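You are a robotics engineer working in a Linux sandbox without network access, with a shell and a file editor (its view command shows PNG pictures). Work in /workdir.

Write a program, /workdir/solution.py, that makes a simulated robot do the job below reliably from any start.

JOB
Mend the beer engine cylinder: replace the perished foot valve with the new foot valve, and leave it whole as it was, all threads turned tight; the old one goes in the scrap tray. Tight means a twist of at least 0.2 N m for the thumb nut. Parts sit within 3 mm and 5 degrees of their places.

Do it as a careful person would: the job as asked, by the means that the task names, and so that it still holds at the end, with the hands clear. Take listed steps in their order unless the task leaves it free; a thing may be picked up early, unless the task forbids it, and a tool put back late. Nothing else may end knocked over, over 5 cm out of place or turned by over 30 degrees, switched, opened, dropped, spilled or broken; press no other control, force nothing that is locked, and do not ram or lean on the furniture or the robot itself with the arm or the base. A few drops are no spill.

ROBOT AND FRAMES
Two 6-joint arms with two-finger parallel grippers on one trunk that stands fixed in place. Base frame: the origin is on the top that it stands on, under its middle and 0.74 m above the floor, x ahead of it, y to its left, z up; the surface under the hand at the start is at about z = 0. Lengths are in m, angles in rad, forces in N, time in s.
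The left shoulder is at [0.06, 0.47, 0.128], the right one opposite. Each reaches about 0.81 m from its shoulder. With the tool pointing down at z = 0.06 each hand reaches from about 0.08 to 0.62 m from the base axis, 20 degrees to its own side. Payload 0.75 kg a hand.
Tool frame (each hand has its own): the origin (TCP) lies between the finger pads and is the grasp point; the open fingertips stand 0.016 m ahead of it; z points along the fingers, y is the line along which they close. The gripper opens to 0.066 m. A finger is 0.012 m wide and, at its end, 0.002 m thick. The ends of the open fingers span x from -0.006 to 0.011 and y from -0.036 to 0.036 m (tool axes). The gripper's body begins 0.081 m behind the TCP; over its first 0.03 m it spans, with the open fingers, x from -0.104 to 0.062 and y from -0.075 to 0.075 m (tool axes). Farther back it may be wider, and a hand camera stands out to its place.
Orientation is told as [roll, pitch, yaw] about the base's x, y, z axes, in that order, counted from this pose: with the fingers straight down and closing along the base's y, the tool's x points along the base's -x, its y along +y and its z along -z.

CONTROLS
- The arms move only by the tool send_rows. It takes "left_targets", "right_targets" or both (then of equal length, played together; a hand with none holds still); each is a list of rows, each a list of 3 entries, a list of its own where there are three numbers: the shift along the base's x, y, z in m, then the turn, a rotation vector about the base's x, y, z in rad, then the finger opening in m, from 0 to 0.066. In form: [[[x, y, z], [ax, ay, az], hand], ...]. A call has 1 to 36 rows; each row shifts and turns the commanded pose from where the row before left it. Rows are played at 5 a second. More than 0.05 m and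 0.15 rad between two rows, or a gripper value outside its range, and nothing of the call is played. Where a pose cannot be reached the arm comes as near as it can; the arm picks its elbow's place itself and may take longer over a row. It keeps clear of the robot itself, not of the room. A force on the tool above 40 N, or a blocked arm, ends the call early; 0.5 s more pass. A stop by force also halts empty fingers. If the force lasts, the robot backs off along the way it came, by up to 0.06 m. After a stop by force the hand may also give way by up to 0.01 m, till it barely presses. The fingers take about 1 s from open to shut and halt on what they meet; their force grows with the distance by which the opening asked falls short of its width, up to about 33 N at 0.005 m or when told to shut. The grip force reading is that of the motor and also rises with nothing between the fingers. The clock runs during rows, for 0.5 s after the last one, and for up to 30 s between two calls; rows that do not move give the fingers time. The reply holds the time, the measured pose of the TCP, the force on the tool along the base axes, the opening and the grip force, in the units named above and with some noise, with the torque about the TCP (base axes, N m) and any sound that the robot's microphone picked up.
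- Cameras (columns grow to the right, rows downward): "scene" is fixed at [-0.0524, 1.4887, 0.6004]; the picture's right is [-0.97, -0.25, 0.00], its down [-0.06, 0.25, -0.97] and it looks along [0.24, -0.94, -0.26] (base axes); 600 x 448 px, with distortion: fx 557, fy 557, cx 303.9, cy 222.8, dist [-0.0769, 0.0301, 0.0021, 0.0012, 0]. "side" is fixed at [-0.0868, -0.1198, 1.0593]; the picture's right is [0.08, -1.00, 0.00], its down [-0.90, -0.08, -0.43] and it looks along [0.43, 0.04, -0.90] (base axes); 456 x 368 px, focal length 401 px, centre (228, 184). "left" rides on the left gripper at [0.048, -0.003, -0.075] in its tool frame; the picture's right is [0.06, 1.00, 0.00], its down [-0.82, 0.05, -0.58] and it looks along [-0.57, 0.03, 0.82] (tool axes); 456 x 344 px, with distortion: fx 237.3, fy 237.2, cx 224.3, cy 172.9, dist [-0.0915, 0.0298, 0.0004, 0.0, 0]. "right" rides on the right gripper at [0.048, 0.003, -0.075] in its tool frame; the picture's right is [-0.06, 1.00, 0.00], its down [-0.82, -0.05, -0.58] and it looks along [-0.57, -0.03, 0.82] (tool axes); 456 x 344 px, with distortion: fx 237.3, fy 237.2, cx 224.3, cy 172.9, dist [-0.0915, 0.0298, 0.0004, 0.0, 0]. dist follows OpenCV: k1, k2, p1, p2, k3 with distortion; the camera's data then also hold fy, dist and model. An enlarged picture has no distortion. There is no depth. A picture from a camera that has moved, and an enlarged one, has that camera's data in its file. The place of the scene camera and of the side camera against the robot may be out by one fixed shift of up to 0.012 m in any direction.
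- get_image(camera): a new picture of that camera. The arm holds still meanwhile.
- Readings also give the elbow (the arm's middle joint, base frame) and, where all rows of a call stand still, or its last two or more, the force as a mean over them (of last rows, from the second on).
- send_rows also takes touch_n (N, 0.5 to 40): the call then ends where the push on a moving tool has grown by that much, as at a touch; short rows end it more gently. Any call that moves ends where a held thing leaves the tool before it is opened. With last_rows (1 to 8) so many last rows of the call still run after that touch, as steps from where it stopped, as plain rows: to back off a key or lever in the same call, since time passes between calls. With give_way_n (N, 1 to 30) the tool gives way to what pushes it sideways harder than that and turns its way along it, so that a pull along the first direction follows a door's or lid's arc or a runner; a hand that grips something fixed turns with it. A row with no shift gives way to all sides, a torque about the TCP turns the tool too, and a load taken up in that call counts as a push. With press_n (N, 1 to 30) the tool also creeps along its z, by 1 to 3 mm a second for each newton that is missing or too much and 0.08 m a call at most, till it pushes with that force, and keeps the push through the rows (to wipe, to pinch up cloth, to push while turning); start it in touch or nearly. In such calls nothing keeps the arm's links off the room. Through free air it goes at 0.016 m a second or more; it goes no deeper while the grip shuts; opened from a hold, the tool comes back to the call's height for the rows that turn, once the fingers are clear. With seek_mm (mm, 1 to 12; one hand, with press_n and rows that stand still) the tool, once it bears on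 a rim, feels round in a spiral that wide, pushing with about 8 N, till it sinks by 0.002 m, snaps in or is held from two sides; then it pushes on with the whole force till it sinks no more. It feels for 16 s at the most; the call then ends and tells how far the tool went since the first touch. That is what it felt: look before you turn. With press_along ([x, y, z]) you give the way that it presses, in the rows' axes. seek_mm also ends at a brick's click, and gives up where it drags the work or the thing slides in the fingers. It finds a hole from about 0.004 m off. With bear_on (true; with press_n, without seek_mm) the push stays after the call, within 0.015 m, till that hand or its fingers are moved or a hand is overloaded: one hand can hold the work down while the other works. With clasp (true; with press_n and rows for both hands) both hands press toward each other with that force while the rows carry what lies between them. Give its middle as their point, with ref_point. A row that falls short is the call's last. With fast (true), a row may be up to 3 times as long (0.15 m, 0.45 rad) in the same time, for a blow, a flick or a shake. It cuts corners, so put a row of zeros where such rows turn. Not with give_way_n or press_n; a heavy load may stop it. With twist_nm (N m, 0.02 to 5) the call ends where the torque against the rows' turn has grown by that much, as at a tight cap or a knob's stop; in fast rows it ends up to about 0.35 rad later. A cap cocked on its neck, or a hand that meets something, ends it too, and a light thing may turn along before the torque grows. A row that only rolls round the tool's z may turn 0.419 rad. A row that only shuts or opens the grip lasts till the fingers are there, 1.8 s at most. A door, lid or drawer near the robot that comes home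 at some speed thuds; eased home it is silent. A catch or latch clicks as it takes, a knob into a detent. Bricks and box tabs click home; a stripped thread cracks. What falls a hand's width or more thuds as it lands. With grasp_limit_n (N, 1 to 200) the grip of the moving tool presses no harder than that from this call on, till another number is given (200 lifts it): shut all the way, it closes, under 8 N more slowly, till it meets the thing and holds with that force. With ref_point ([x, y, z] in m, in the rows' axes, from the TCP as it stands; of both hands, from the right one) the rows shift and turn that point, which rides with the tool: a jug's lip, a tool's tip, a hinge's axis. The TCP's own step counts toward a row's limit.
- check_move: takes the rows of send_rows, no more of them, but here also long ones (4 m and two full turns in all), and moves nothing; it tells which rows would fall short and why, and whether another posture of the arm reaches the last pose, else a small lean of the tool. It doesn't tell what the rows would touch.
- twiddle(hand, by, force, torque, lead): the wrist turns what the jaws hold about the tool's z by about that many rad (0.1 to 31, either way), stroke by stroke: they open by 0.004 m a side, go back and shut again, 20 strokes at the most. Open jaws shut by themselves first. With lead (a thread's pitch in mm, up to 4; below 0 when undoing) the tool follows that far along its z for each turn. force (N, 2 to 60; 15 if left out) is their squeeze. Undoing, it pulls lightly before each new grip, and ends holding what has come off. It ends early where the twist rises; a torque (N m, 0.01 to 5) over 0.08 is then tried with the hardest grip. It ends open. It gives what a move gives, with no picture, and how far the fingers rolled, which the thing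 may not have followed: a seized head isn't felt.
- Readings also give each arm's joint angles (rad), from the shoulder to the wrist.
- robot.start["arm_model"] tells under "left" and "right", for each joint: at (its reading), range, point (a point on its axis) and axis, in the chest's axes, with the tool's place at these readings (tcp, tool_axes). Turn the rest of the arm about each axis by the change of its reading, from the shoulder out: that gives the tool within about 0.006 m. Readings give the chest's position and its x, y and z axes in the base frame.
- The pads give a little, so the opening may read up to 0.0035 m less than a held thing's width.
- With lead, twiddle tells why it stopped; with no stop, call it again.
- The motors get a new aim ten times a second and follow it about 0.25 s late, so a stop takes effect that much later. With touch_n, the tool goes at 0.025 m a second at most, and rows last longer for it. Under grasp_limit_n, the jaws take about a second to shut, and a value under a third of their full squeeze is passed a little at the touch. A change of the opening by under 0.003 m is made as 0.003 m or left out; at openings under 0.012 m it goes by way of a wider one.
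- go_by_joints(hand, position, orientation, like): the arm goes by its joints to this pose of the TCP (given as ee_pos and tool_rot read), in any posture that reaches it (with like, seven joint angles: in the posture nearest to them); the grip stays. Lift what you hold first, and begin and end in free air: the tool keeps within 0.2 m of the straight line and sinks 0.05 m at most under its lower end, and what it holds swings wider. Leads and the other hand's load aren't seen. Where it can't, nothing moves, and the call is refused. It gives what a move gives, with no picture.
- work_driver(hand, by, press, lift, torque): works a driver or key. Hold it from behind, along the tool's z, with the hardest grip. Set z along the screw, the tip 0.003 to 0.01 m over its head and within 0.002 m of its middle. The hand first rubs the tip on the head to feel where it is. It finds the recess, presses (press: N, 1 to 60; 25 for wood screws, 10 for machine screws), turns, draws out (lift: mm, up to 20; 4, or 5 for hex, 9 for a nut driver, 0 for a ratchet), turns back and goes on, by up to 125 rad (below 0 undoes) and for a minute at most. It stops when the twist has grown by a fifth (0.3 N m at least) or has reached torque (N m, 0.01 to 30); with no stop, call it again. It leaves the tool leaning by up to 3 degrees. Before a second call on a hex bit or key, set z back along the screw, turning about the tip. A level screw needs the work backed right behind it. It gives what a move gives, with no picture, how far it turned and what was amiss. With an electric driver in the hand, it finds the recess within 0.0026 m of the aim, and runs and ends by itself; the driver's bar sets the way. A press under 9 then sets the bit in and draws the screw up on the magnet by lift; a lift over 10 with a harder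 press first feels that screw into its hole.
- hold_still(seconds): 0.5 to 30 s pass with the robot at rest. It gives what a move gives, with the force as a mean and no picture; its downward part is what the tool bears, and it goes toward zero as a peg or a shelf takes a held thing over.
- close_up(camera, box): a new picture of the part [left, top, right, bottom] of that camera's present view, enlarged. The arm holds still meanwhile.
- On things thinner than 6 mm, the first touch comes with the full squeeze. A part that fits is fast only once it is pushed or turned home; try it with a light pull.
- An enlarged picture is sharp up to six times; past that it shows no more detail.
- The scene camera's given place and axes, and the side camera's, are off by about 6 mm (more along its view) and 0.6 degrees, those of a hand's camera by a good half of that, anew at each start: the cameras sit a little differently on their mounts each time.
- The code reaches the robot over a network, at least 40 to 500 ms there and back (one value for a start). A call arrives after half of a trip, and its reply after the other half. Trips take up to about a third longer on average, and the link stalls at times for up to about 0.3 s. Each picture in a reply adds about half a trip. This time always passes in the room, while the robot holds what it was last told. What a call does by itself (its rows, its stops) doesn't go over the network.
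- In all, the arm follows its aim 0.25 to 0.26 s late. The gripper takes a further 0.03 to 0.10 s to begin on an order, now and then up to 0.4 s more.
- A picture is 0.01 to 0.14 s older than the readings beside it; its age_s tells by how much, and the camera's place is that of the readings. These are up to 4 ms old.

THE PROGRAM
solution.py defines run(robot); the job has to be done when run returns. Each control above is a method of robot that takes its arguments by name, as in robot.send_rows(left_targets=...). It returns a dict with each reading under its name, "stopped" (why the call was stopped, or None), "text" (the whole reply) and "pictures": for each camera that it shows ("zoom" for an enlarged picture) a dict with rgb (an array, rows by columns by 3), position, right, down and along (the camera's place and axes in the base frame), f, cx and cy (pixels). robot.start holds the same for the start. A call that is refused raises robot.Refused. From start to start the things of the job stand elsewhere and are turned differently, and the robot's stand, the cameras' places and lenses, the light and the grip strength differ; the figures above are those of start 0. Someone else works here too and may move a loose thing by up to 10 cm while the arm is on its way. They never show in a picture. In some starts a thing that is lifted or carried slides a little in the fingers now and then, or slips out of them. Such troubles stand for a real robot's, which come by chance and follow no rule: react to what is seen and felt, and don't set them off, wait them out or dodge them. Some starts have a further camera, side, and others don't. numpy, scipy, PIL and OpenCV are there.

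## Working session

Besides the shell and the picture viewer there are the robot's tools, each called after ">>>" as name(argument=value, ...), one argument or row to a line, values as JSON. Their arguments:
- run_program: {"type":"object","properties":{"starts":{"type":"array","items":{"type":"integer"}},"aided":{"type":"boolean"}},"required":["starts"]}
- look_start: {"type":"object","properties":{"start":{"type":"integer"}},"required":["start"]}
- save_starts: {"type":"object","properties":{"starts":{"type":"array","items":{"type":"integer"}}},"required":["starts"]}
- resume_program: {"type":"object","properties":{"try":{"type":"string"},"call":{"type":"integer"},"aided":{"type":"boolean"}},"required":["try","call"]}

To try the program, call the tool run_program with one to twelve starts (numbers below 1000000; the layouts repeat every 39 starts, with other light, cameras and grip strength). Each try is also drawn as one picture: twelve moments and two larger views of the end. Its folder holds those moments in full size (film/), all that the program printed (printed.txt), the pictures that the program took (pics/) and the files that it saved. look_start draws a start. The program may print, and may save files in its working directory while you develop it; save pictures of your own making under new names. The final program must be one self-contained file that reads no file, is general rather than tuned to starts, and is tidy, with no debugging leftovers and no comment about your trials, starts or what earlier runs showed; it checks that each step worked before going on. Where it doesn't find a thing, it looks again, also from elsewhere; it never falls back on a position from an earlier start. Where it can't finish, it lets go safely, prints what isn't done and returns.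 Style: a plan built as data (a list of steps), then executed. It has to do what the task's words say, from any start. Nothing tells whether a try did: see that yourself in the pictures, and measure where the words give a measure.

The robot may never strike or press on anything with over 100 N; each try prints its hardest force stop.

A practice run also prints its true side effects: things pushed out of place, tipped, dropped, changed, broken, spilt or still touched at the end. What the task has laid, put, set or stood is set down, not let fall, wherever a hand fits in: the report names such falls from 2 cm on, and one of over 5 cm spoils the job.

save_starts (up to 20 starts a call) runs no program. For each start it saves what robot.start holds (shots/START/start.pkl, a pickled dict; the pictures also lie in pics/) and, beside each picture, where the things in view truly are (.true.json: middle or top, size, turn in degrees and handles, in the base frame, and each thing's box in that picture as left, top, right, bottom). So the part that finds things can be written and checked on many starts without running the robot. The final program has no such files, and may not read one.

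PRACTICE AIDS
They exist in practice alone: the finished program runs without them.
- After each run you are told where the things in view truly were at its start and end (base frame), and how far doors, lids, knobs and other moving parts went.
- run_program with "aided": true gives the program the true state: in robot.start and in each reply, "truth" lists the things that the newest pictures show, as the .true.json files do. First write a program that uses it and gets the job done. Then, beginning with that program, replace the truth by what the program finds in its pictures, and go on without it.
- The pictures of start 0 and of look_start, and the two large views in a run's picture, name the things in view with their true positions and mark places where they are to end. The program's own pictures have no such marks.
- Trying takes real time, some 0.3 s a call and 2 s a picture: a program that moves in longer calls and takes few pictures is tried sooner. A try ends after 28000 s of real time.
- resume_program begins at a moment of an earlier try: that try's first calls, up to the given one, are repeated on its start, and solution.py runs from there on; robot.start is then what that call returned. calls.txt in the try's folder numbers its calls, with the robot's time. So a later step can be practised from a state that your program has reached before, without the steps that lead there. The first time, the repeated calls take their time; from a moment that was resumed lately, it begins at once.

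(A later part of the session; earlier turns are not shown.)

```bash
        if hand.held and hand.held not in but:
            bodies.append((KINDS[hand.held].solids, tool @ hand.hold))
        return bodies + [(KINDS[name].solids, inv(camera) @ T) for name, T in self.bench.things.items() if name not in but]

    def stand_off(self, target, turn, lean, distance=0.33):
        """Bring the camera to where it sees target from one side; returns whether the arm gets there."""
        T = pose(axes=tool_axes(self.arm.heading(target) + turn * DEG)) @ pitched(-lean * DEG)
        ahead = self.eye.mount[:3, 3] + distance * np.array([-np.sin(18 * DEG), 0, np.cos(18 * DEG)])
        T = self.hand.hover(pose(target - apply(T, ahead)) @ T, OPEN)
        if self.hand.posture(T) is None:
            return False
        self.hand.travel(T, OPEN)
        return True

    def sight(self, picture=None):
        """Correct the calibration by a sight of the cylinder's base; returns whether it was recognised."""
        cal, whole = self.arm.cal, self.landmark is CYLINDER.solids
        view, camera = picture or self.eye.picture(BASE.skin[::40], 25 if len(cal.sights) < 3 else 6)
        levers = cal.levers(self.arm.q)
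        T, J = cal.expect(view.told, levers)
        others = self.screens(camera, self.bench.things if whole else ("base",))
        fit = locate(view, self.landmark, T, J @ cal.cov @ J.T + cal.wobble(T, 2), others)
        dev_fit("sight", view, self.landmark, T, fit, others, inv(self.eye.mount))  #D
        if fit.share < 0.5 or fit.count < 40:
            return False
        cal.sights.append((view.told, levers, fit))
        cal.solve()
        return True

    def sight_fingers(self):
        """Correct the camera's place on the hand by a sight of the fingertips against bare wood."""
        arm, cal = self.arm, self.arm.cal
        arm.grip(0.035)
        view, _ = self.eye.picture(apply(arm.tool, [(0.01, y, z) for y in (-0.026, 0.026) for z in (TIP_Z, -0.012)]), 15)
        T = inv(self.eye.mount)
        A = adjoint(inv(T))
        fit = locate(view, fingers(arm.opening), T, A @ cal.cov[cal.MOUNT, cal.MOUNT] @ A.T + cal.wobble(T, 0.5))
        dev_fit("fingers", view, fingers(arm.opening), T, fit, ())  #D
        if fit.share < 0.5:
            return False
        cal.finger_sights.append((self.eye.nominal, fit))
        cal.solve()
        return True

    def find_cylinder(self):
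        """Look over the bench from high up, and make the cylinder's base the origin."""
        arm, cal = self.arm, self.arm.cal
        for heading, lean in ((-55, 10), (-25, 10), (-85, 10), (-55, 25), (-55, -3)):
            arm.go(standing(*arm.waist[:2], 0.33, heading * DEG) @ pitched(0) @ pose((0.22, 0, 0), TOOL_DOWN) @ pitched(-lean * DEG))
            view, camera = self.eye.picture()
            self.wood = np.median(view.tint[:view.height // 4], (0, 1)) if self.wood is None else self.wood
            mask = view.likeness(self.wood, CYLINDER.tint) * ~view.covered(self.screens(camera))
            for T in likely_poses(view, camera, mask, CYLINDER, grid(camera[:3, 3], 0.45, 0.005).reshape(-1, 3), 5):
                cal.guess = T
                if self.sight((view, camera)):
                    return
                cal.guess = np.eye(4)
        raise Trouble("the cylinder was not found")

    def fit(self, name, guesses, picture=None, shift=0.003, turn=2.0):
        """Fit a thing at the best of some guesses and note its pose; returns whether it was recognised."""
        kind = KINDS[name]
        view, camera = picture or self.eye.picture(np.vstack([apply(T, kind.marks) for T in guesses]), 14)
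        others, lift = self.screens(camera, (name,)), 0.004 if len(kind.tilts) > 1 else 0.0015
        fits = []
        for T in guesses:
            loose = 5 * DEG if tilt_of(T) > 0.2 else DEG
            spread = doubt(T, pose(apply(T, kind.middle)), (shift, shift, lift), (loose, loose, turn * DEG))
            fits.append(locate(view, kind.solids, inv(camera) @ T, spread, others, 3 if len(guesses) < 3 else 1))
        fit = max(fits, key=lambda fit: fit.share)
        dev_fit(name, view, kind.solids, inv(camera) @ guesses[[f is fit for f in fits].index(True)], fit, others, camera=camera)  #D
        if fit.share < kind.share or fit.count < 25:
            return False
        self.bench.note(name, camera @ fit.T)
        return True

    def glance(self, wanted=(), around=(0, 0), half=0.45):
        """Take in all that the camera sees: the wanted things, if they are in view, and where the wood is bare."""
        view, camera = self.eye.picture()
        for name in wanted:
            kind = KINDS[name]
            mask = view.likeness(self.wood, kind.tint) * ~view.covered(self.screens(camera))
            places = grid(around, half, max(0.003, kind.radius / 20)).reshape(-1, 3)
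            places = places[np.linalg.norm(places - self.arm.waist, axis=1) < 0.72]
            for T in likely_poses(view, camera, mask, kind, places, 3):
                guesses = [pose(apply(T, kind.middle) * (1, 1, 0)) @ rest for rest in kind.rests] if len(kind.tilts) > 1 else [T]
                if self.fit(name, guesses, (view, camera) if kind.radius > 0.1 else None, 0.005, 8):
                    break
        self.bench.scan(view, camera, view.likeness(self.wood, None), view.covered(self.screens(camera)))
        dev_glance(self, view, camera)  #D

    def missing(self, names):
        return [name for name in names if name not in self.bench.things]

    def sweep(self, needed, also=(), least=0):
        """Look over the bench, from one side after another, till the needed things are found."""
        looks = 0
        for turn, lean in SIDES[:4]:
            for x, y in SWEEP:
                if looks >= least and not self.missing([*needed, *also[:0 if turn else None]]):
                    return
                if self.stand_off(np.array([x, y, 0]), turn, lean, 0.36):
                    self.glance(self.missing([*also, *needed]))
                    looks += 1
        if self.missing(needed):
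            raise Trouble("not found: " + ", ".join(self.missing(needed)))

    def find(self, name):
        """Look for a thing that is not where it was: round about there, then all over the bench."""
        last = self.bench.forget(name)
        log(f"   find {name}")  #D
        if last is not None:
            place = apply(last, KINDS[name].middle) * (1, 1, 0)
            for turn, lean in SIDES:
                if self.stand_off(place, turn, lean):
                    self.glance([name], place, 0.2)
                    if name in self.bench.things:
                        return
        self.sweep([name])

    def confirm(self, name):
        """Look whether a thing is where it was; if it isn't, find it. Returns whether it was there."""
        T = self.bench.things[name]
        if self.fit(name, [T]):
            return np.abs(step_between(T, self.bench.things[name]) / ((0.008,) * 3 + (0.2,) * 3)).max() < 1
        self.find(name)
        return False

    def regard_load(self):
        """Measure how the held part sits in the fingers."""
        hand, part, mount = self.hand, KINDS[self.hand.held], self.eye.mount
        view, camera = self.eye.picture(apply(self.arm.tool @ hand.hold, part.skin[::7]), 16)
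        others = self.screens(camera, (hand.held, *self.bench.things))
        for size in (1, 3):
            spread = doubt(hand.hold, pose(UP * 0.011), np.array([0.0012, 0.0005, 0.0012]) * size, np.array([1, 1.5, 1]) * size * DEG)
            fit = locate(view, part.solids, inv(mount) @ hand.hold, spread, others)
            dev_fit("held", view, part.solids, inv(mount) @ hand.hold, fit, others, camera=mount)  #D
            if fit.share > part.share:
                hand.hold = mount @ fit.T
                return
        raise Trouble(f"the {hand.held} was not made out in the fingers")


EOF
cat > src/h_work.py <<'EOF'
# ---------------------------------------------------------------- the work

SWING = 2.8
FREE_NUT = 0.171
PECKS = [(0, 0), (0, 0)] + [(r * np.cos(a), r * np.sin(a)) for r in (0.0013, 0.0026) for a in np.arange(6) * 2.618 + 400 * r]


class Fitter:
    """The steps of the job; each may be begun again after a trouble."""

    def __init__(self, robot):
        self.arm, self.bench = Arm(robot), Bench()
        self.hand = Hand(self.arm, self.bench)
        self.look = Lookout(self.hand)

    def survey(self):
        """Find the cylinder, calibrate the arm on it, and find the other things."""
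        arm, bench, look = self.arm, self.bench, self.look
        if not arm.cal.sights:
            look.find_cylinder()
        bench.note("base", np.eye(4))
        for name in ["old valve", "cage"] + OUTSIDE:
            bench.note(name, SEATS[name])
        sights = 0
        for turn, lean in SIDES:
            bench.note("arm's foot", pose(arm.waist))
            bench.note("mast", inv(arm.cal.base))
            if sights < 4 and look.stand_off(UP * 0.05, turn, lean, 0.34):
                sights += look.sight()
        if sights < 3:
            raise Trouble("the cylinder was not made out from enough sides")
        look.glance(["leaflet", "tray", "new valve"])
        look.sweep(["tray", "new valve"], ["leaflet", "rack"], 3)
        place = bench.free_place("cover", arm.waist)
        if not any(look.stand_off(place, turn, lean, 0.25) and look.sight_fingers() for turn, lean in SIDES):
            raise Trouble("the fingers were not made out")

    def clear_place(self, name):
        """A place to stand a part, which has just been seen to be free."""
        for _ in range(4):
            place = self.bench.free_place(name, self.arm.waist)
            if self.hand.held or not any(self.look.stand_off(place, turn, lean, 0.28) for turn, lean in SIDES):
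                break
            self.look.glance()
            if np.linalg.norm(self.bench.free_place(name, self.arm.waist) - place) < 0.04:
                break
        return self.bench.free_place(name, self.arm.waist)

    def grips(self, name):
        """The ways to grip an upright part, as options for the hand."""
        part, T = KINDS[name], self.bench.things[name]
        spins = part.seat_spins if self.bench.on_cylinder(name) else part.spins
        return [(T @ spin(angle * DEG) @ inv(part.hold), 0.6 * bool(angle), (angle * DEG, part.hold)) for angle in spins]

    def take(self, name, grips, width):
        """Grip a part and lift it clear; grips gives the ways to do so from where it is."""
        arm, bench, hand, look = self.arm, self.bench, self.hand, self.look
        opening = min(width + 0.018, OPEN)
        for _ in range(4):
            seated = bench.on_cylinder(name)
            angle, hold = hand.choose(grips(name), opening, [n for n in bench.things if n == name or seated and bench.on_cylinder(n)])
            bench.note(name, bench.things[name] @ spin(angle))
            hand.travel(hand.hover(bench.things[name] @ inv(hold), opening, 0.02), opening)
            if seated:
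                look.sight()
            if look.confirm(name):
                break
        else:
            raise Trouble(f"the {name} does not stay where it is seen")
        goal = bench.things[name] @ inv(hold)
        arm.plumb(raised(goal, 0.022))
        arm.settle(raised(goal, 0.022), 0.001)
        arm.settle(goal, speed=0.03)
        dev_show(self, "grip at", goal)  #D
        hand.shut(name, width)
        arm.go(raised(arm.tool, 0.015), 0.03, touching=True)
        hand.rise()

    def fetch(self, name):
        if self.hand.held != name:
            self.stand_up(name)
            self.take(name, self.grips, KINDS[name].width)

    def set_down(self, places, opening, but=()):
        """Set the held part down in the best of some poses, each with its penalty."""
        arm, hand, name = self.arm, self.hand, self.hand.held
        T = hand.choose([(T @ inv(hand.hold), penalty, T) for T, penalty in places], opening, but)
        hand.travel(hand.hover(T @ inv(hand.hold), opening, 0.02))
        self.look.regard_load()
        self.lower(T)
        hand.let_go(opening)
        hand.rise()
        self.look.confirm(name)

    def lower(self, T):
        """Bring the held part straight down till it bears on what is under it at T."""
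        arm, goal = self.arm, T @ inv(self.hand.hold)
        if arm.tool[2, 3] > goal[2, 3] + 0.012:
            arm.plumb(raised(goal, 0.007), 0.06)
        arm.go(raised(goal, -0.001), 0.015, touching=True)
        for _ in range(4):
            height = arm.tool[2, 3]
            dev_show(self, "lowered", goal)  #D
            arm.rows([np.r_[0, 0, -0.0012, 0, 0, 0]])
            if height - arm.tool[2, 3] < 0.0006 and height < goal[2, 3] + 0.0015:
                break
        dev_show(self, "bears", goal)  #D

    def park(self, name):
        """Take a part off the cylinder and stand it on the bench."""
        place = self.clear_place(name)
        self.fetch(name)
        self.set_down([(standing(*place, angle * DEG), 0) for angle in ALL_ROUND], KINDS[name].opening)

    def slanted_grips(self, name):
        """The ways to grip a lying valve across its disc so that it can be set down more upright."""
        T = self.bench.things[name]
        tilt, level = tilt_of(T), np.arctan2(-T[2, 1], -T[2, 0])
        options = []
        for slant in np.arange(10, 125, 7) * DEG:
            for flip in (0, np.pi):
                hold = inv(pose(UP * 0.0185) @ pitched(-slant) @ pose(axes=tool_axes(flip)) @ pose((-0.003, 0, -0.01)))
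                end = 0 if slant < 42 * DEG else 57 * DEG
                if max(abs(tilt - slant), abs(end - slant)) < 50 * DEG and end < tilt - 20 * DEG:
                    options.append((T @ spin(level) @ inv(hold), 2 * max(abs(tilt - slant), abs(end - slant)) + 2 * end, (level, hold)))
        return options

    def stand_up(self, name):
        """Turn a valve that lies on its side upright, a part of the way at a time."""
        part, hand = KINDS[name], self.hand
        for _ in range(6):
            if hand.held != name and tilt_of(self.bench.things[name]) < 20 * DEG:
                return
            place = self.clear_place(name)
            if hand.held != name:
                self.take(name, self.slanted_grips, 0.028)
            end = 0 if np.arccos(-hand.hold[2, 2]) < 45 * DEG else 57 * DEG
            self.set_down([(pose(place) @ part.resting(end, angle * DEG), 0) for angle in ALL_ROUND], 0.046)
        raise Trouble(f"the {name} does not stand")

    def scrap(self, name):
        """Set a part down in the scrap tray."""
        arm, bench, look, part = self.arm, self.bench, self.look, KINDS[name]
        if self.hand.held != name:
            any(look.stand_off(bench.things["tray"][:3, 3], turn, lean, 0.25) for turn, lean in SIDES)
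            look.confirm("tray")
            self.fetch(name)
        tray = bench.things["tray"]
        places = [(pose(apply(tray, (x, y, 0.004))) @ part.resting(-lean * DEG, arm.heading(tray[:3, 3])) @ spin(angle * DEG),
                   lean / 8 + 40 * np.hypot(x, y))
                  for x, y in ((0, 0), (0.02, 0), (-0.02, 0)) for lean in (0, 12, 24) for angle in ALL_ROUND[::2]]
        self.set_down(places, 0.026)
        if np.abs(apply(inv(bench.things["tray"]) @ bench.things[name], part.middle) / (0.05, 0.036, 0.03)).max() > 1:
            raise Trouble(f"the {name} is not in the tray")

    def enter(self, T, gate, host):
        """Feed the held part, upright as at T, into a close fit; where it stays on the rim, try beside."""
        arm, hand = self.arm, self.hand
        top = self.bench.things[host]
        centre = T[:3, 3] + apply(top, UP * (gate - top[2, 3]))
        for attempt, (dx, dy) in enumerate(PECKS):
            above = pose((centre[0] + dx, centre[1] + dy, gate + 0.004), T[:3, :3])
            arm.plumb(above @ inv(hand.hold), 0.06 if not attempt else 0.02)
            if attempt == 1 or (not attempt and gate == max(KINDS[hand.held].gates)):
                self.look.regard_load()
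                self.look.sight()
            goal = above @ inv(hand.hold)
            arm.settle(goal, 0.0004, hand.hold[:3, 3], 0.02)
            dev_show(self, f"gate {gate} try {attempt}", goal, hand.hold[:3, 3])  #D
            arm.go(raised(goal, -0.0085), 0.012, touching=True)
            for _ in range(2):
                dev_show(self, "  in?", goal, hand.hold[:3, 3])  #D
                if (arm.tool @ hand.hold)[2, 3] < gate - 0.002:
                    return
                arm.rows([np.r_[0, 0, -0.002, 0, 0, 0]])
        raise Trouble(f"the {hand.held} does not go in")

    def seat(self, name):
        """Put a part in its place on the cylinder."""
        bench, hand, part = self.bench, self.hand, KINDS[name]
        self.fetch(name)
        seats = [(SEATS[name] @ spin(angle * DEG), 2.0 * bool(angle)) for angle in part.seat_spins]
        T = hand.choose([(T @ inv(hand.hold), penalty, T) for T, penalty in seats], part.opening,
                        [n for n in bench.things if bench.on_cylinder(n)])
        hand.travel(hand.hover(T @ inv(hand.hold), part.opening))
        self.look.regard_load()
        for gate, host in part.gates.items():
            self.enter(T, gate, host)
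        self.lower(T)
        hand.let_go(part.opening)
        hand.rise()
        self.look.sight()
        self.look.confirm(name)
        self.check_seat(name)

    def check_seat(self, name):
        T = self.bench.things[name]
        if np.linalg.norm(T[:3, 3] - SEATS[name][:3, 3]) > 0.0028 or tilt_of(T) > 3 * DEG:
            raise Trouble(f"the {name} does not sit in its place")

    def wind(self, end):
        """Turn the open fingers to one end of the wrist's swing."""
        self.arm.roll(self.arm.q[5] - end)

    def nut_grip(self, T):
        """The tool's pose, at its present yaw, with a nut at T on its axis."""
        return pose(T[:3, 3] + UP * (NUT.tip + TIP_Z), tool_axes(tool_angles(self.arm.tool)[0]))

    def over_rod(self, name, opening=None):
        """Bring the hand over a nut's rod, ready for pure turns of the wrist."""
        place = SEATS[name][:3, 3] + UP * 0.03
        self.hand.travel(self.hand.hover(pose(place, tool_axes(self.arm.heading(place))), NUT.opening, 0.025), opening)
        self.arm.take_aim()

    def unscrew(self, name):
        """Spin a nut off its rod and stand it on the bench."""
        arm, bench, hand, look = self.arm, self.bench, self.hand, self.look
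        place = self.clear_place(name)
        if hand.held != name and bench.on_cylinder(name):
            self.over_rod(name, NUT.opening - 0.008)
            look.sight()
            look.landmark = BASE.solids
            look.confirm(name)
            for _ in range(14):
                self.wind(-SWING)
                T = bench.things[name]
                arm.settle(self.nut_grip(T), 0.001, speed=0.05)
                hand.shut(name, NUT.width)
                height = arm.tool[2, 3]
                arm.roll(-2 * SWING, 0.008 if T[2, 3] > FREE_NUT - 0.0022 else 0.001)
                dev_show(self, "stroke", self.nut_grip(T))  #D
                if arm.tool[2, 3] > height + 0.0035:
                    break
                hand.let_go(NUT.opening - 0.008)
                bench.note(name, raised(T, min(PITCH * SWING / np.pi, FREE_NUT - T[2, 3])))
            else:
                raise Trouble(f"the {name} does not come off")
        if hand.held == name:
            self.set_down([(standing(*place, angle * DEG), 0) for angle in ALL_ROUND], NUT.opening)

    def screw(self, name):
        """Put a nut on its rod and turn it tight."""
        arm, bench, hand, look = self.arm, self.bench, self.hand, self.look
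        self.fetch(name)
        self.over_rod(name)
        self.wind(SWING)
        look.regard_load()
        T = standing(*SEATS[name][:2, 3], FREE_NUT, yaw_of(arm.tool @ hand.hold))
        self.enter(T, ROD_TOP, "base")
        self.lower(T)
        for stroke in range(12):
            tight = arm.roll(2 * SWING, -0.001, 0.41 if stroke < 5 else 0.15, twist_nm=0.3)
            dev_show(self, "stroke", self.nut_grip(T))  #D
            hand.let_go(NUT.opening - 0.008)
            T = raised(T, max(-PITCH * SWING / np.pi, SEATS[name][2, 3] - T[2, 3]))
            bench.note(name, T)
            if tight:
                break
            self.wind(SWING)
            arm.settle(self.nut_grip(T), 0.001, speed=0.05)
            hand.shut(name, NUT.width)
        hand.rise()
        look.confirm(name)
        self.check_seat(name)

    def withdraw(self):
        """Leave the hand open and high above the bench, near the arm's foot."""
        heading = self.arm.heading(np.zeros(3)) + 30 * DEG
        self.hand.travel(standing(*self.arm.waist[:2], 0.3, heading) @ pose((0.22, 0, 0), TOOL_DOWN), OPEN)

    def recover(self):
        """After a trouble: give up a part that is no longer in the fingers, and get into free air."""
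        arm, hand = self.arm, self.hand
        if hand.held and arm.opening < 0.004:
            hand.let_go(KINDS[hand.held].opening)
        if not hand.held and not arm.asked:
            arm.grip(min(arm.opening + 0.018, OPEN))
        hand.rise()


EOF
cat > src/i_plan.py <<'EOF'
# ---------------------------------------------------------------- the plan

PLAN = [
    (Fitter.survey, (), "find the things"),
    (Fitter.stand_up, ("new valve",), "stand the new valve upright"),
    (Fitter.unscrew, ("left nut",), "take off the left nut"),
    (Fitter.unscrew, ("right nut",), "take off the right nut"),
    (Fitter.park, ("cover",), "take off the cover"),
    (Fitter.park, ("piston",), "take out the piston"),
    (Fitter.park, ("barrel",), "take off the barrel"),
    (Fitter.park, ("cage",), "take out the valve cage"),
    (Fitter.scrap, ("old valve",), "put the perished valve in the scrap tray"),
    (Fitter.seat, ("new valve",), "fit the new valve"),
    (Fitter.seat, ("cage",), "put back the valve cage"),
    (Fitter.seat, ("barrel",), "put back the barrel"),
    (Fitter.seat, ("piston",), "put back the piston"),
    (Fitter.seat, ("cover",), "put back the cover"),
    (Fitter.screw, ("left nut",), "screw the left nut tight"),
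    (Fitter.screw, ("right nut",), "screw the right nut tight"),
    (Fitter.withdraw, (), "take the hand clear"),
]
ATTEMPTS = 4


def carry_out(fitter, step, arguments, purpose):
    """Do one step, beginning it again after a trouble; returns whether it got done."""
    for attempt in range(ATTEMPTS):
        try:
            if attempt:
                fitter.recover()
            step(fitter, *arguments)
            return True
        except Trouble as trouble:
            print(f"Trouble while trying to {purpose}: {trouble}")
            dev_trouble(fitter, trouble)  #D
    return False


def run(robot):
    fitter, first = dev_begin(robot)  #D
    fitter = Fitter(robot)  #F
    for number, (step, arguments, purpose) in enumerate(PLAN):
        if number < first: continue  #D
        if dev_step(fitter, number, purpose): return  #D
        if not carry_out(fitter, step, arguments, purpose):
            print("Not done: " + "; ".join(purpose for _, _, purpose in PLAN[number:]))
            return
    print("The cylinder is whole again with its new valve, and the old one is in the scrap tray.")
EOF
cat > tmp/dev.py <<'EOF'
import pickle, os, time, traceback
np.set_printoptions(precision=4,suppress=True,linewidth=170)
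LOG=[None]; DEV={'n':0,'pics':True}
def log(*a):
    if LOG[0] is None: LOG[0]=open('log.txt','w')
    print(*a,file=LOG[0],flush=True)
def mm(v): return (np.array(v)*1000).round(1)
def dg(v): return np.degrees(v).round(1)
def overlay(view,items,others=(),scale=1.0):
    im=cv2.resize(np.ascontiguousarray(view.rgb[:,:,::-1]),None,fx=scale,fy=scale,interpolation=cv2.INTER_CUBIC)
    for k,(solids,T) in enumerate(items):
        P,t=outline(view,solids,T,list(others),6.0)
        for u in view.project(apply(T,P)) if len(P) else []:
            cv2.circle(im,tuple(((u+0.5)*scale-0.5).round().astype(int)),1,[(0,255,0),(255,0,255),(255,255,0),(0,0,255)][k%4],-1)
    return im
def plainview(view): return {a:b for a,b in view.__dict__.items() if a not in('slopes','tint')}
def loadview(path):
    d,k=pickle.load(open(path,'rb')); v=object.__new__(View); v.__dict__.update(d); v.slopes={}; return v,k
def dev_fit(tag,view,solids,T0,fit,others,tool=None,camera=None):
    DEV['n']+=1; n=f"{DEV['n']:03d}_{tag.replace(' ','_')}"
    if tool is not None: st=step_between(inv(T0)@tool,inv(fit.T)@tool); where=''
    elif camera is not None: st=gap_between(camera@T0,camera@fit.T); P=camera@fit.T; where=f'at {mm(P[:3,3])} tilt {dg(tilt_of(P))} yaw {dg(yaw_of(P))}'
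    else: st=step_between(T0,fit.T); where=''
    log(f'  [{n}] share {fit.share:.2f} n {fit.count} d {mm(st[:3])} {dg(st[3:])} {where}')
    if DEV['pics']:
        cv2.imwrite(n+'.jpg',overlay(view,[(solids,fit.T)],others))
        f=DEV.get('fitter')
        if f: pickle.dump((plainview(view),dict(T0=T0,T=fit.T,camera=camera,things=dict(f.bench.things),opening=f.arm.opening,mount=f.look.eye.mount,held=f.hand.held,hold=f.hand.hold,wood=f.look.wood,tool=f.arm.tool)),open(n+'.pkl','wb'))
def bench_picture(b):
    im=np.dstack([b.bare*120]*3).astype(np.uint8); r=b.relief(); im[r>0]=np.c_[0*r[r>0],80+r[r>0].clip(0,.25)*700,255+0*r[r>0]]
    return cv2.resize(im[::-1,::-1][20:-40,30:-50],None,fx=1.5,fy=1.5,interpolation=cv2.INTER_NEAREST)
def dev_glance(look,view,camera):
    DEV['n']+=1; n=f"{DEV['n']:03d}_glance"; log(f'  [{n}]')
    if DEV['pics']:
        a=view.rgb[:,:,::-1]; m=bench_picture(look.bench); cv2.imwrite(n+'.jpg',np.hstack([a,cv2.resize(m,(m.shape[1]*a.shape[0]//m.shape[0],a.shape[0]))]))
        pickle.dump((plainview(view),dict(camera=camera,things=dict(look.bench.things),opening=look.arm.opening,mount=look.eye.mount,wood=look.wood,waist=look.arm.waist)),open(n+'.pkl','wb'))
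def dev_show(f,tag,goal,point=(0,0,TIP_Z)):
    a=f.arm; r=a.reply
    log(f"   {tag} t={r['time']:.0f} off {mm(apply(a.tool,point)-apply(goal,point))} {dg(gap_between(goal,a.tool)[3:])} F {r['left_ft_force']} Tz {r['left_wrist_torque'][2]} o {mm(a.opening)} q5 {a.q[5]:.2f}")
def dev_trouble(f,t): log('TROUBLE',t,'t',f.arm.reply['time'],'call',DEV['calls'][0],'at',mm(f.arm.tool[:3,3]),[x.name+':'+str(x.lineno) for x in traceback.extract_tb(t.__traceback__)][1:])
class Counted:
    def __init__(s,r,n): s.r=r; s.start=r.start; s.Refused=r.Refused; DEV['calls']=[n]
    def __getattr__(s,k):
        def f(**a):
            DEV['calls'][0]+=1; return getattr(s.r,k)(**a)
        return f
def save_state(f,name):
    a=f.arm; c=a.cal
    d=dict(start={k:v for k,v in DEV['start'].items() if k!='pictures'},lens=dict(DEV['start']['pictures']['left']),arm={k:getattr(a,k) for k in('asked','aim','play','lag','way')},cal=dict(x=c.x,cov=c.cov,guess=c.guess),
      sights=[(t,l,x.__dict__) for t,l,x in c.sights],fs=[(t,x.__dict__) for t,x in c.finger_sights],things=f.bench.things,bare=f.bench.bare,held=f.hand.held,hold=f.hand.hold,
      wood=f.look.wood,whole=f.look.landmark is CYLINDER.solids,mounts=f.look.eye.mounts,calls=DEV['calls'][0],n=DEV['n'],extra={k:v for k,v in f.__dict__.items() if k not in('arm','bench','hand','look')})
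    pickle.dump(d,open(name,'wb'))
def dev_begin(robot):
    if not RESUME:
        DEV['start']=robot.start; f=DEV['fitter']=Fitter(Counted(robot,0)); return f,0
    d=pickle.load(open(f'/workdir/runs/{RESUME[0]}/S{RESUME[1]:02d}.state','rb')); r=Counted(robot,d['calls']); DEV['n']=d['n']
    r.start=DEV['start']={**d['start'],'pictures':{'left':d['lens']}}; f=DEV['fitter']=Fitter(r); a=f.arm
    a.__dict__.update(d['arm']); a.cal.__dict__.update(d['cal']); a.cal.sights=[(t,l,Fit(**x)) for t,l,x in d['sights']]; a.cal.finger_sights=[(t,Fit(**x)) for t,x in d['fs']]
    f.bench.things=d['things']; f.bench.bare=d['bare']; f.hand.held=d['held']; f.hand.hold=d['hold']; f.look.wood=d['wood']; f.look.eye.mounts=d['mounts']; f.__dict__.update(d['extra'])
    if not d['whole']: f.look.landmark=BASE.solids
    a.reply=robot.start
    if 'left_ee_pos' not in a.reply: a.call('hold_still',seconds=0.5)
    return f,RESUME[1]
def dev_step(f,number,purpose):
    log(f"STEP {number} {purpose} t={f.arm.reply['time']:.0f} call {DEV['calls'][0]} cpu {time.process_time():.0f}")
    if number and DEV['pics']: save_state(f,f'S{number:02d}.state')
    if number in HOOKS: return HOOKS[number](f)
    return number==LAST
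RESUME=None; LAST=99; HOOKS={}
EOF
cat > tmp/mk.sh <<'EOF'
# dev build: sh tmp/mk.sh 'python lines appended'
( cat src/*.py | grep -v '#F$'; cat tmp/dev.py; echo "$1"; [ -n "$2" ] && cat $2 ) > solution.py; python3 -m py_compile solution.py
EOF
cat > tmp/lib.sh <<'EOF'
( cat src/*.py | grep -v '#F$'; cat tmp/dev.py; echo "import sys; sys.path.insert(0,'/workdir/tmp'); LOG[0]=sys.stdout; DEV['pics']=False; from mont import mont"; cat $1 ) > tmp/_lib$$.py; f=tmp/_lib$$.py; shift; python3 $f "$@"; rm $f
EOF
cat > tmp/final.sh <<'EOF'
cat src/*.py | grep -v '#D$' | sed 's/  #F$//' > solution.py; python3 -m py_compile solution.py
EOF
cat > tmp/t15.py <<'EOF'
import json
def things(k):
    out=[]
    for cam in('side','scene','left'):
        j=json.load(open(f'shots/{k}/pics/000_{cam}.true.json')); out+=j if isinstance(j,list) else j.get('things',j)
    return out
ims=[]
for k in (1,5,11,18,19,21):
    v,e=loadview(f'runs/019_start{k}/w0.pkl'); cam=v.told; wood=np.median(v.tint[:v.height//4],(0,1)); hand=[(fingers(e['opening'],0.0007),inv(e['mount']))]
    t=time.time(); mask=v.likeness(wood,BRASS)*~v.covered(hand)
    Ts=likely_poses(v,cam,mask,CYLINDER,grid(cam[:3,3],0.45,0.005).reshape(-1,3),5)
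    print(k,mm(e['W'][:2,3]),dg(yaw_of(e['W'])),[(*mm(T[:2,3]).tolist(),float(dg(yaw_of(T)))) for T in Ts[:3]],round(time.time()-t,1),wood)
    if k in(1,5,19): ims+=[overlay(v,[(CYLINDER.solids,inv(cam)@T) for T in Ts[:2]]),np.dstack([mask*255]*3).astype(np.uint8),np.dstack([v.likeness(wood,None)*255]*3).astype(np.uint8)]
    P=apply(inv(v.T)@e['base'],[(0.009,0.05,0.179),(0.009,-0.05,0.179),(-0.009,0,0.181),(-0.03,0.04,0.034)]); print('   ',(sample(v.tint,v.project(P))-wood).round(2).tolist())
mont(ims,'tmp/m.png',3,1)
EOF
sh tmp/lib.sh tmp/t15.py
```

```text
1 [225. 242.] 2.0 [(221.9, 238.2, 0.0), (180.2, 313.8, 60.0), (190.7, 148.9, -40.0)] 0.5 [ 0.2088 -0.3713]
    [[0.11999999731779099, -0.8500000238418579], [0.07999999821186066, -0.6200000047683716], [0.029999999329447746, -0.6200000047683716], [-0.09000000357627869, -0.4300000071525574]]
5 [295. 164.] -6.0 [(230.8, 275.4, -10.0), (290.8, 180.4, -10.0), (241.5, 100.3, -50.0)] 0.2 [ 0.2716 -0.4057]
    [[0.09000000357627869, -0.6299999952316284], [0.10999999940395355, -0.6100000143051147], [0.07999999821186066, -0.550000011920929], [0.029999999329447746, -0.6499999761581421]]
11 [305. 184.] -7.0 [(253.1, 275.3, -10.0), (318.1, 190.3, -10.0), (273.8, 110.2, -50.0)] 0.2 [ 0.2892 -0.4429]
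    [[0.10999999940395355, -0.5899999737739563], [0.10999999940395355, -0.5899999737739563], [0.07999999821186066, -0.6100000143051147], [0.029999999329447746, -0.6700000166893005]]
18 [221. 187.] 5.0 [(226.4, 167.8, 10.0), (190.0, 255.0, 40.0), (182.1, 96.3, -70.0)] 0.3 [ 0.2687 -0.4312]
    [[0.03999999910593033, -0.699999988079071], [0.10000000149011612, -0.6899999976158142], [0.029999999329447746, -0.5899999737739563], [-0.10000000149011612, -0.3499999940395355]]
19 [322. 144.] -3.0 [(251.0, 242.5, 0.0), (331.0, 137.5, 0.0), (289.3, 51.9, -60.0)] 0.3 [ 0.2938 -0.4677]
    [[0.10999999940395355, -0.75], [0.09000000357627869, -0.5899999737739563], [0.07999999821186066, -0.6000000238418579], [0.03999999910593033, -0.5899999737739563]]
21 [285. 164.] -3.0 [(206.8, 206.0, -10.0), (261.6, 113.1, 0.0), (206.8, 305.2, 10.0)] 0.1 [ 0.204  -0.4059]
    [[0.09000000357627869, -0.6700000166893005], [0.10999999940395355, -0.6499999761581421], [0.07000000029802322, -0.6000000238418579], [-0.05000000074505806, -0.6000000238418579]]
```

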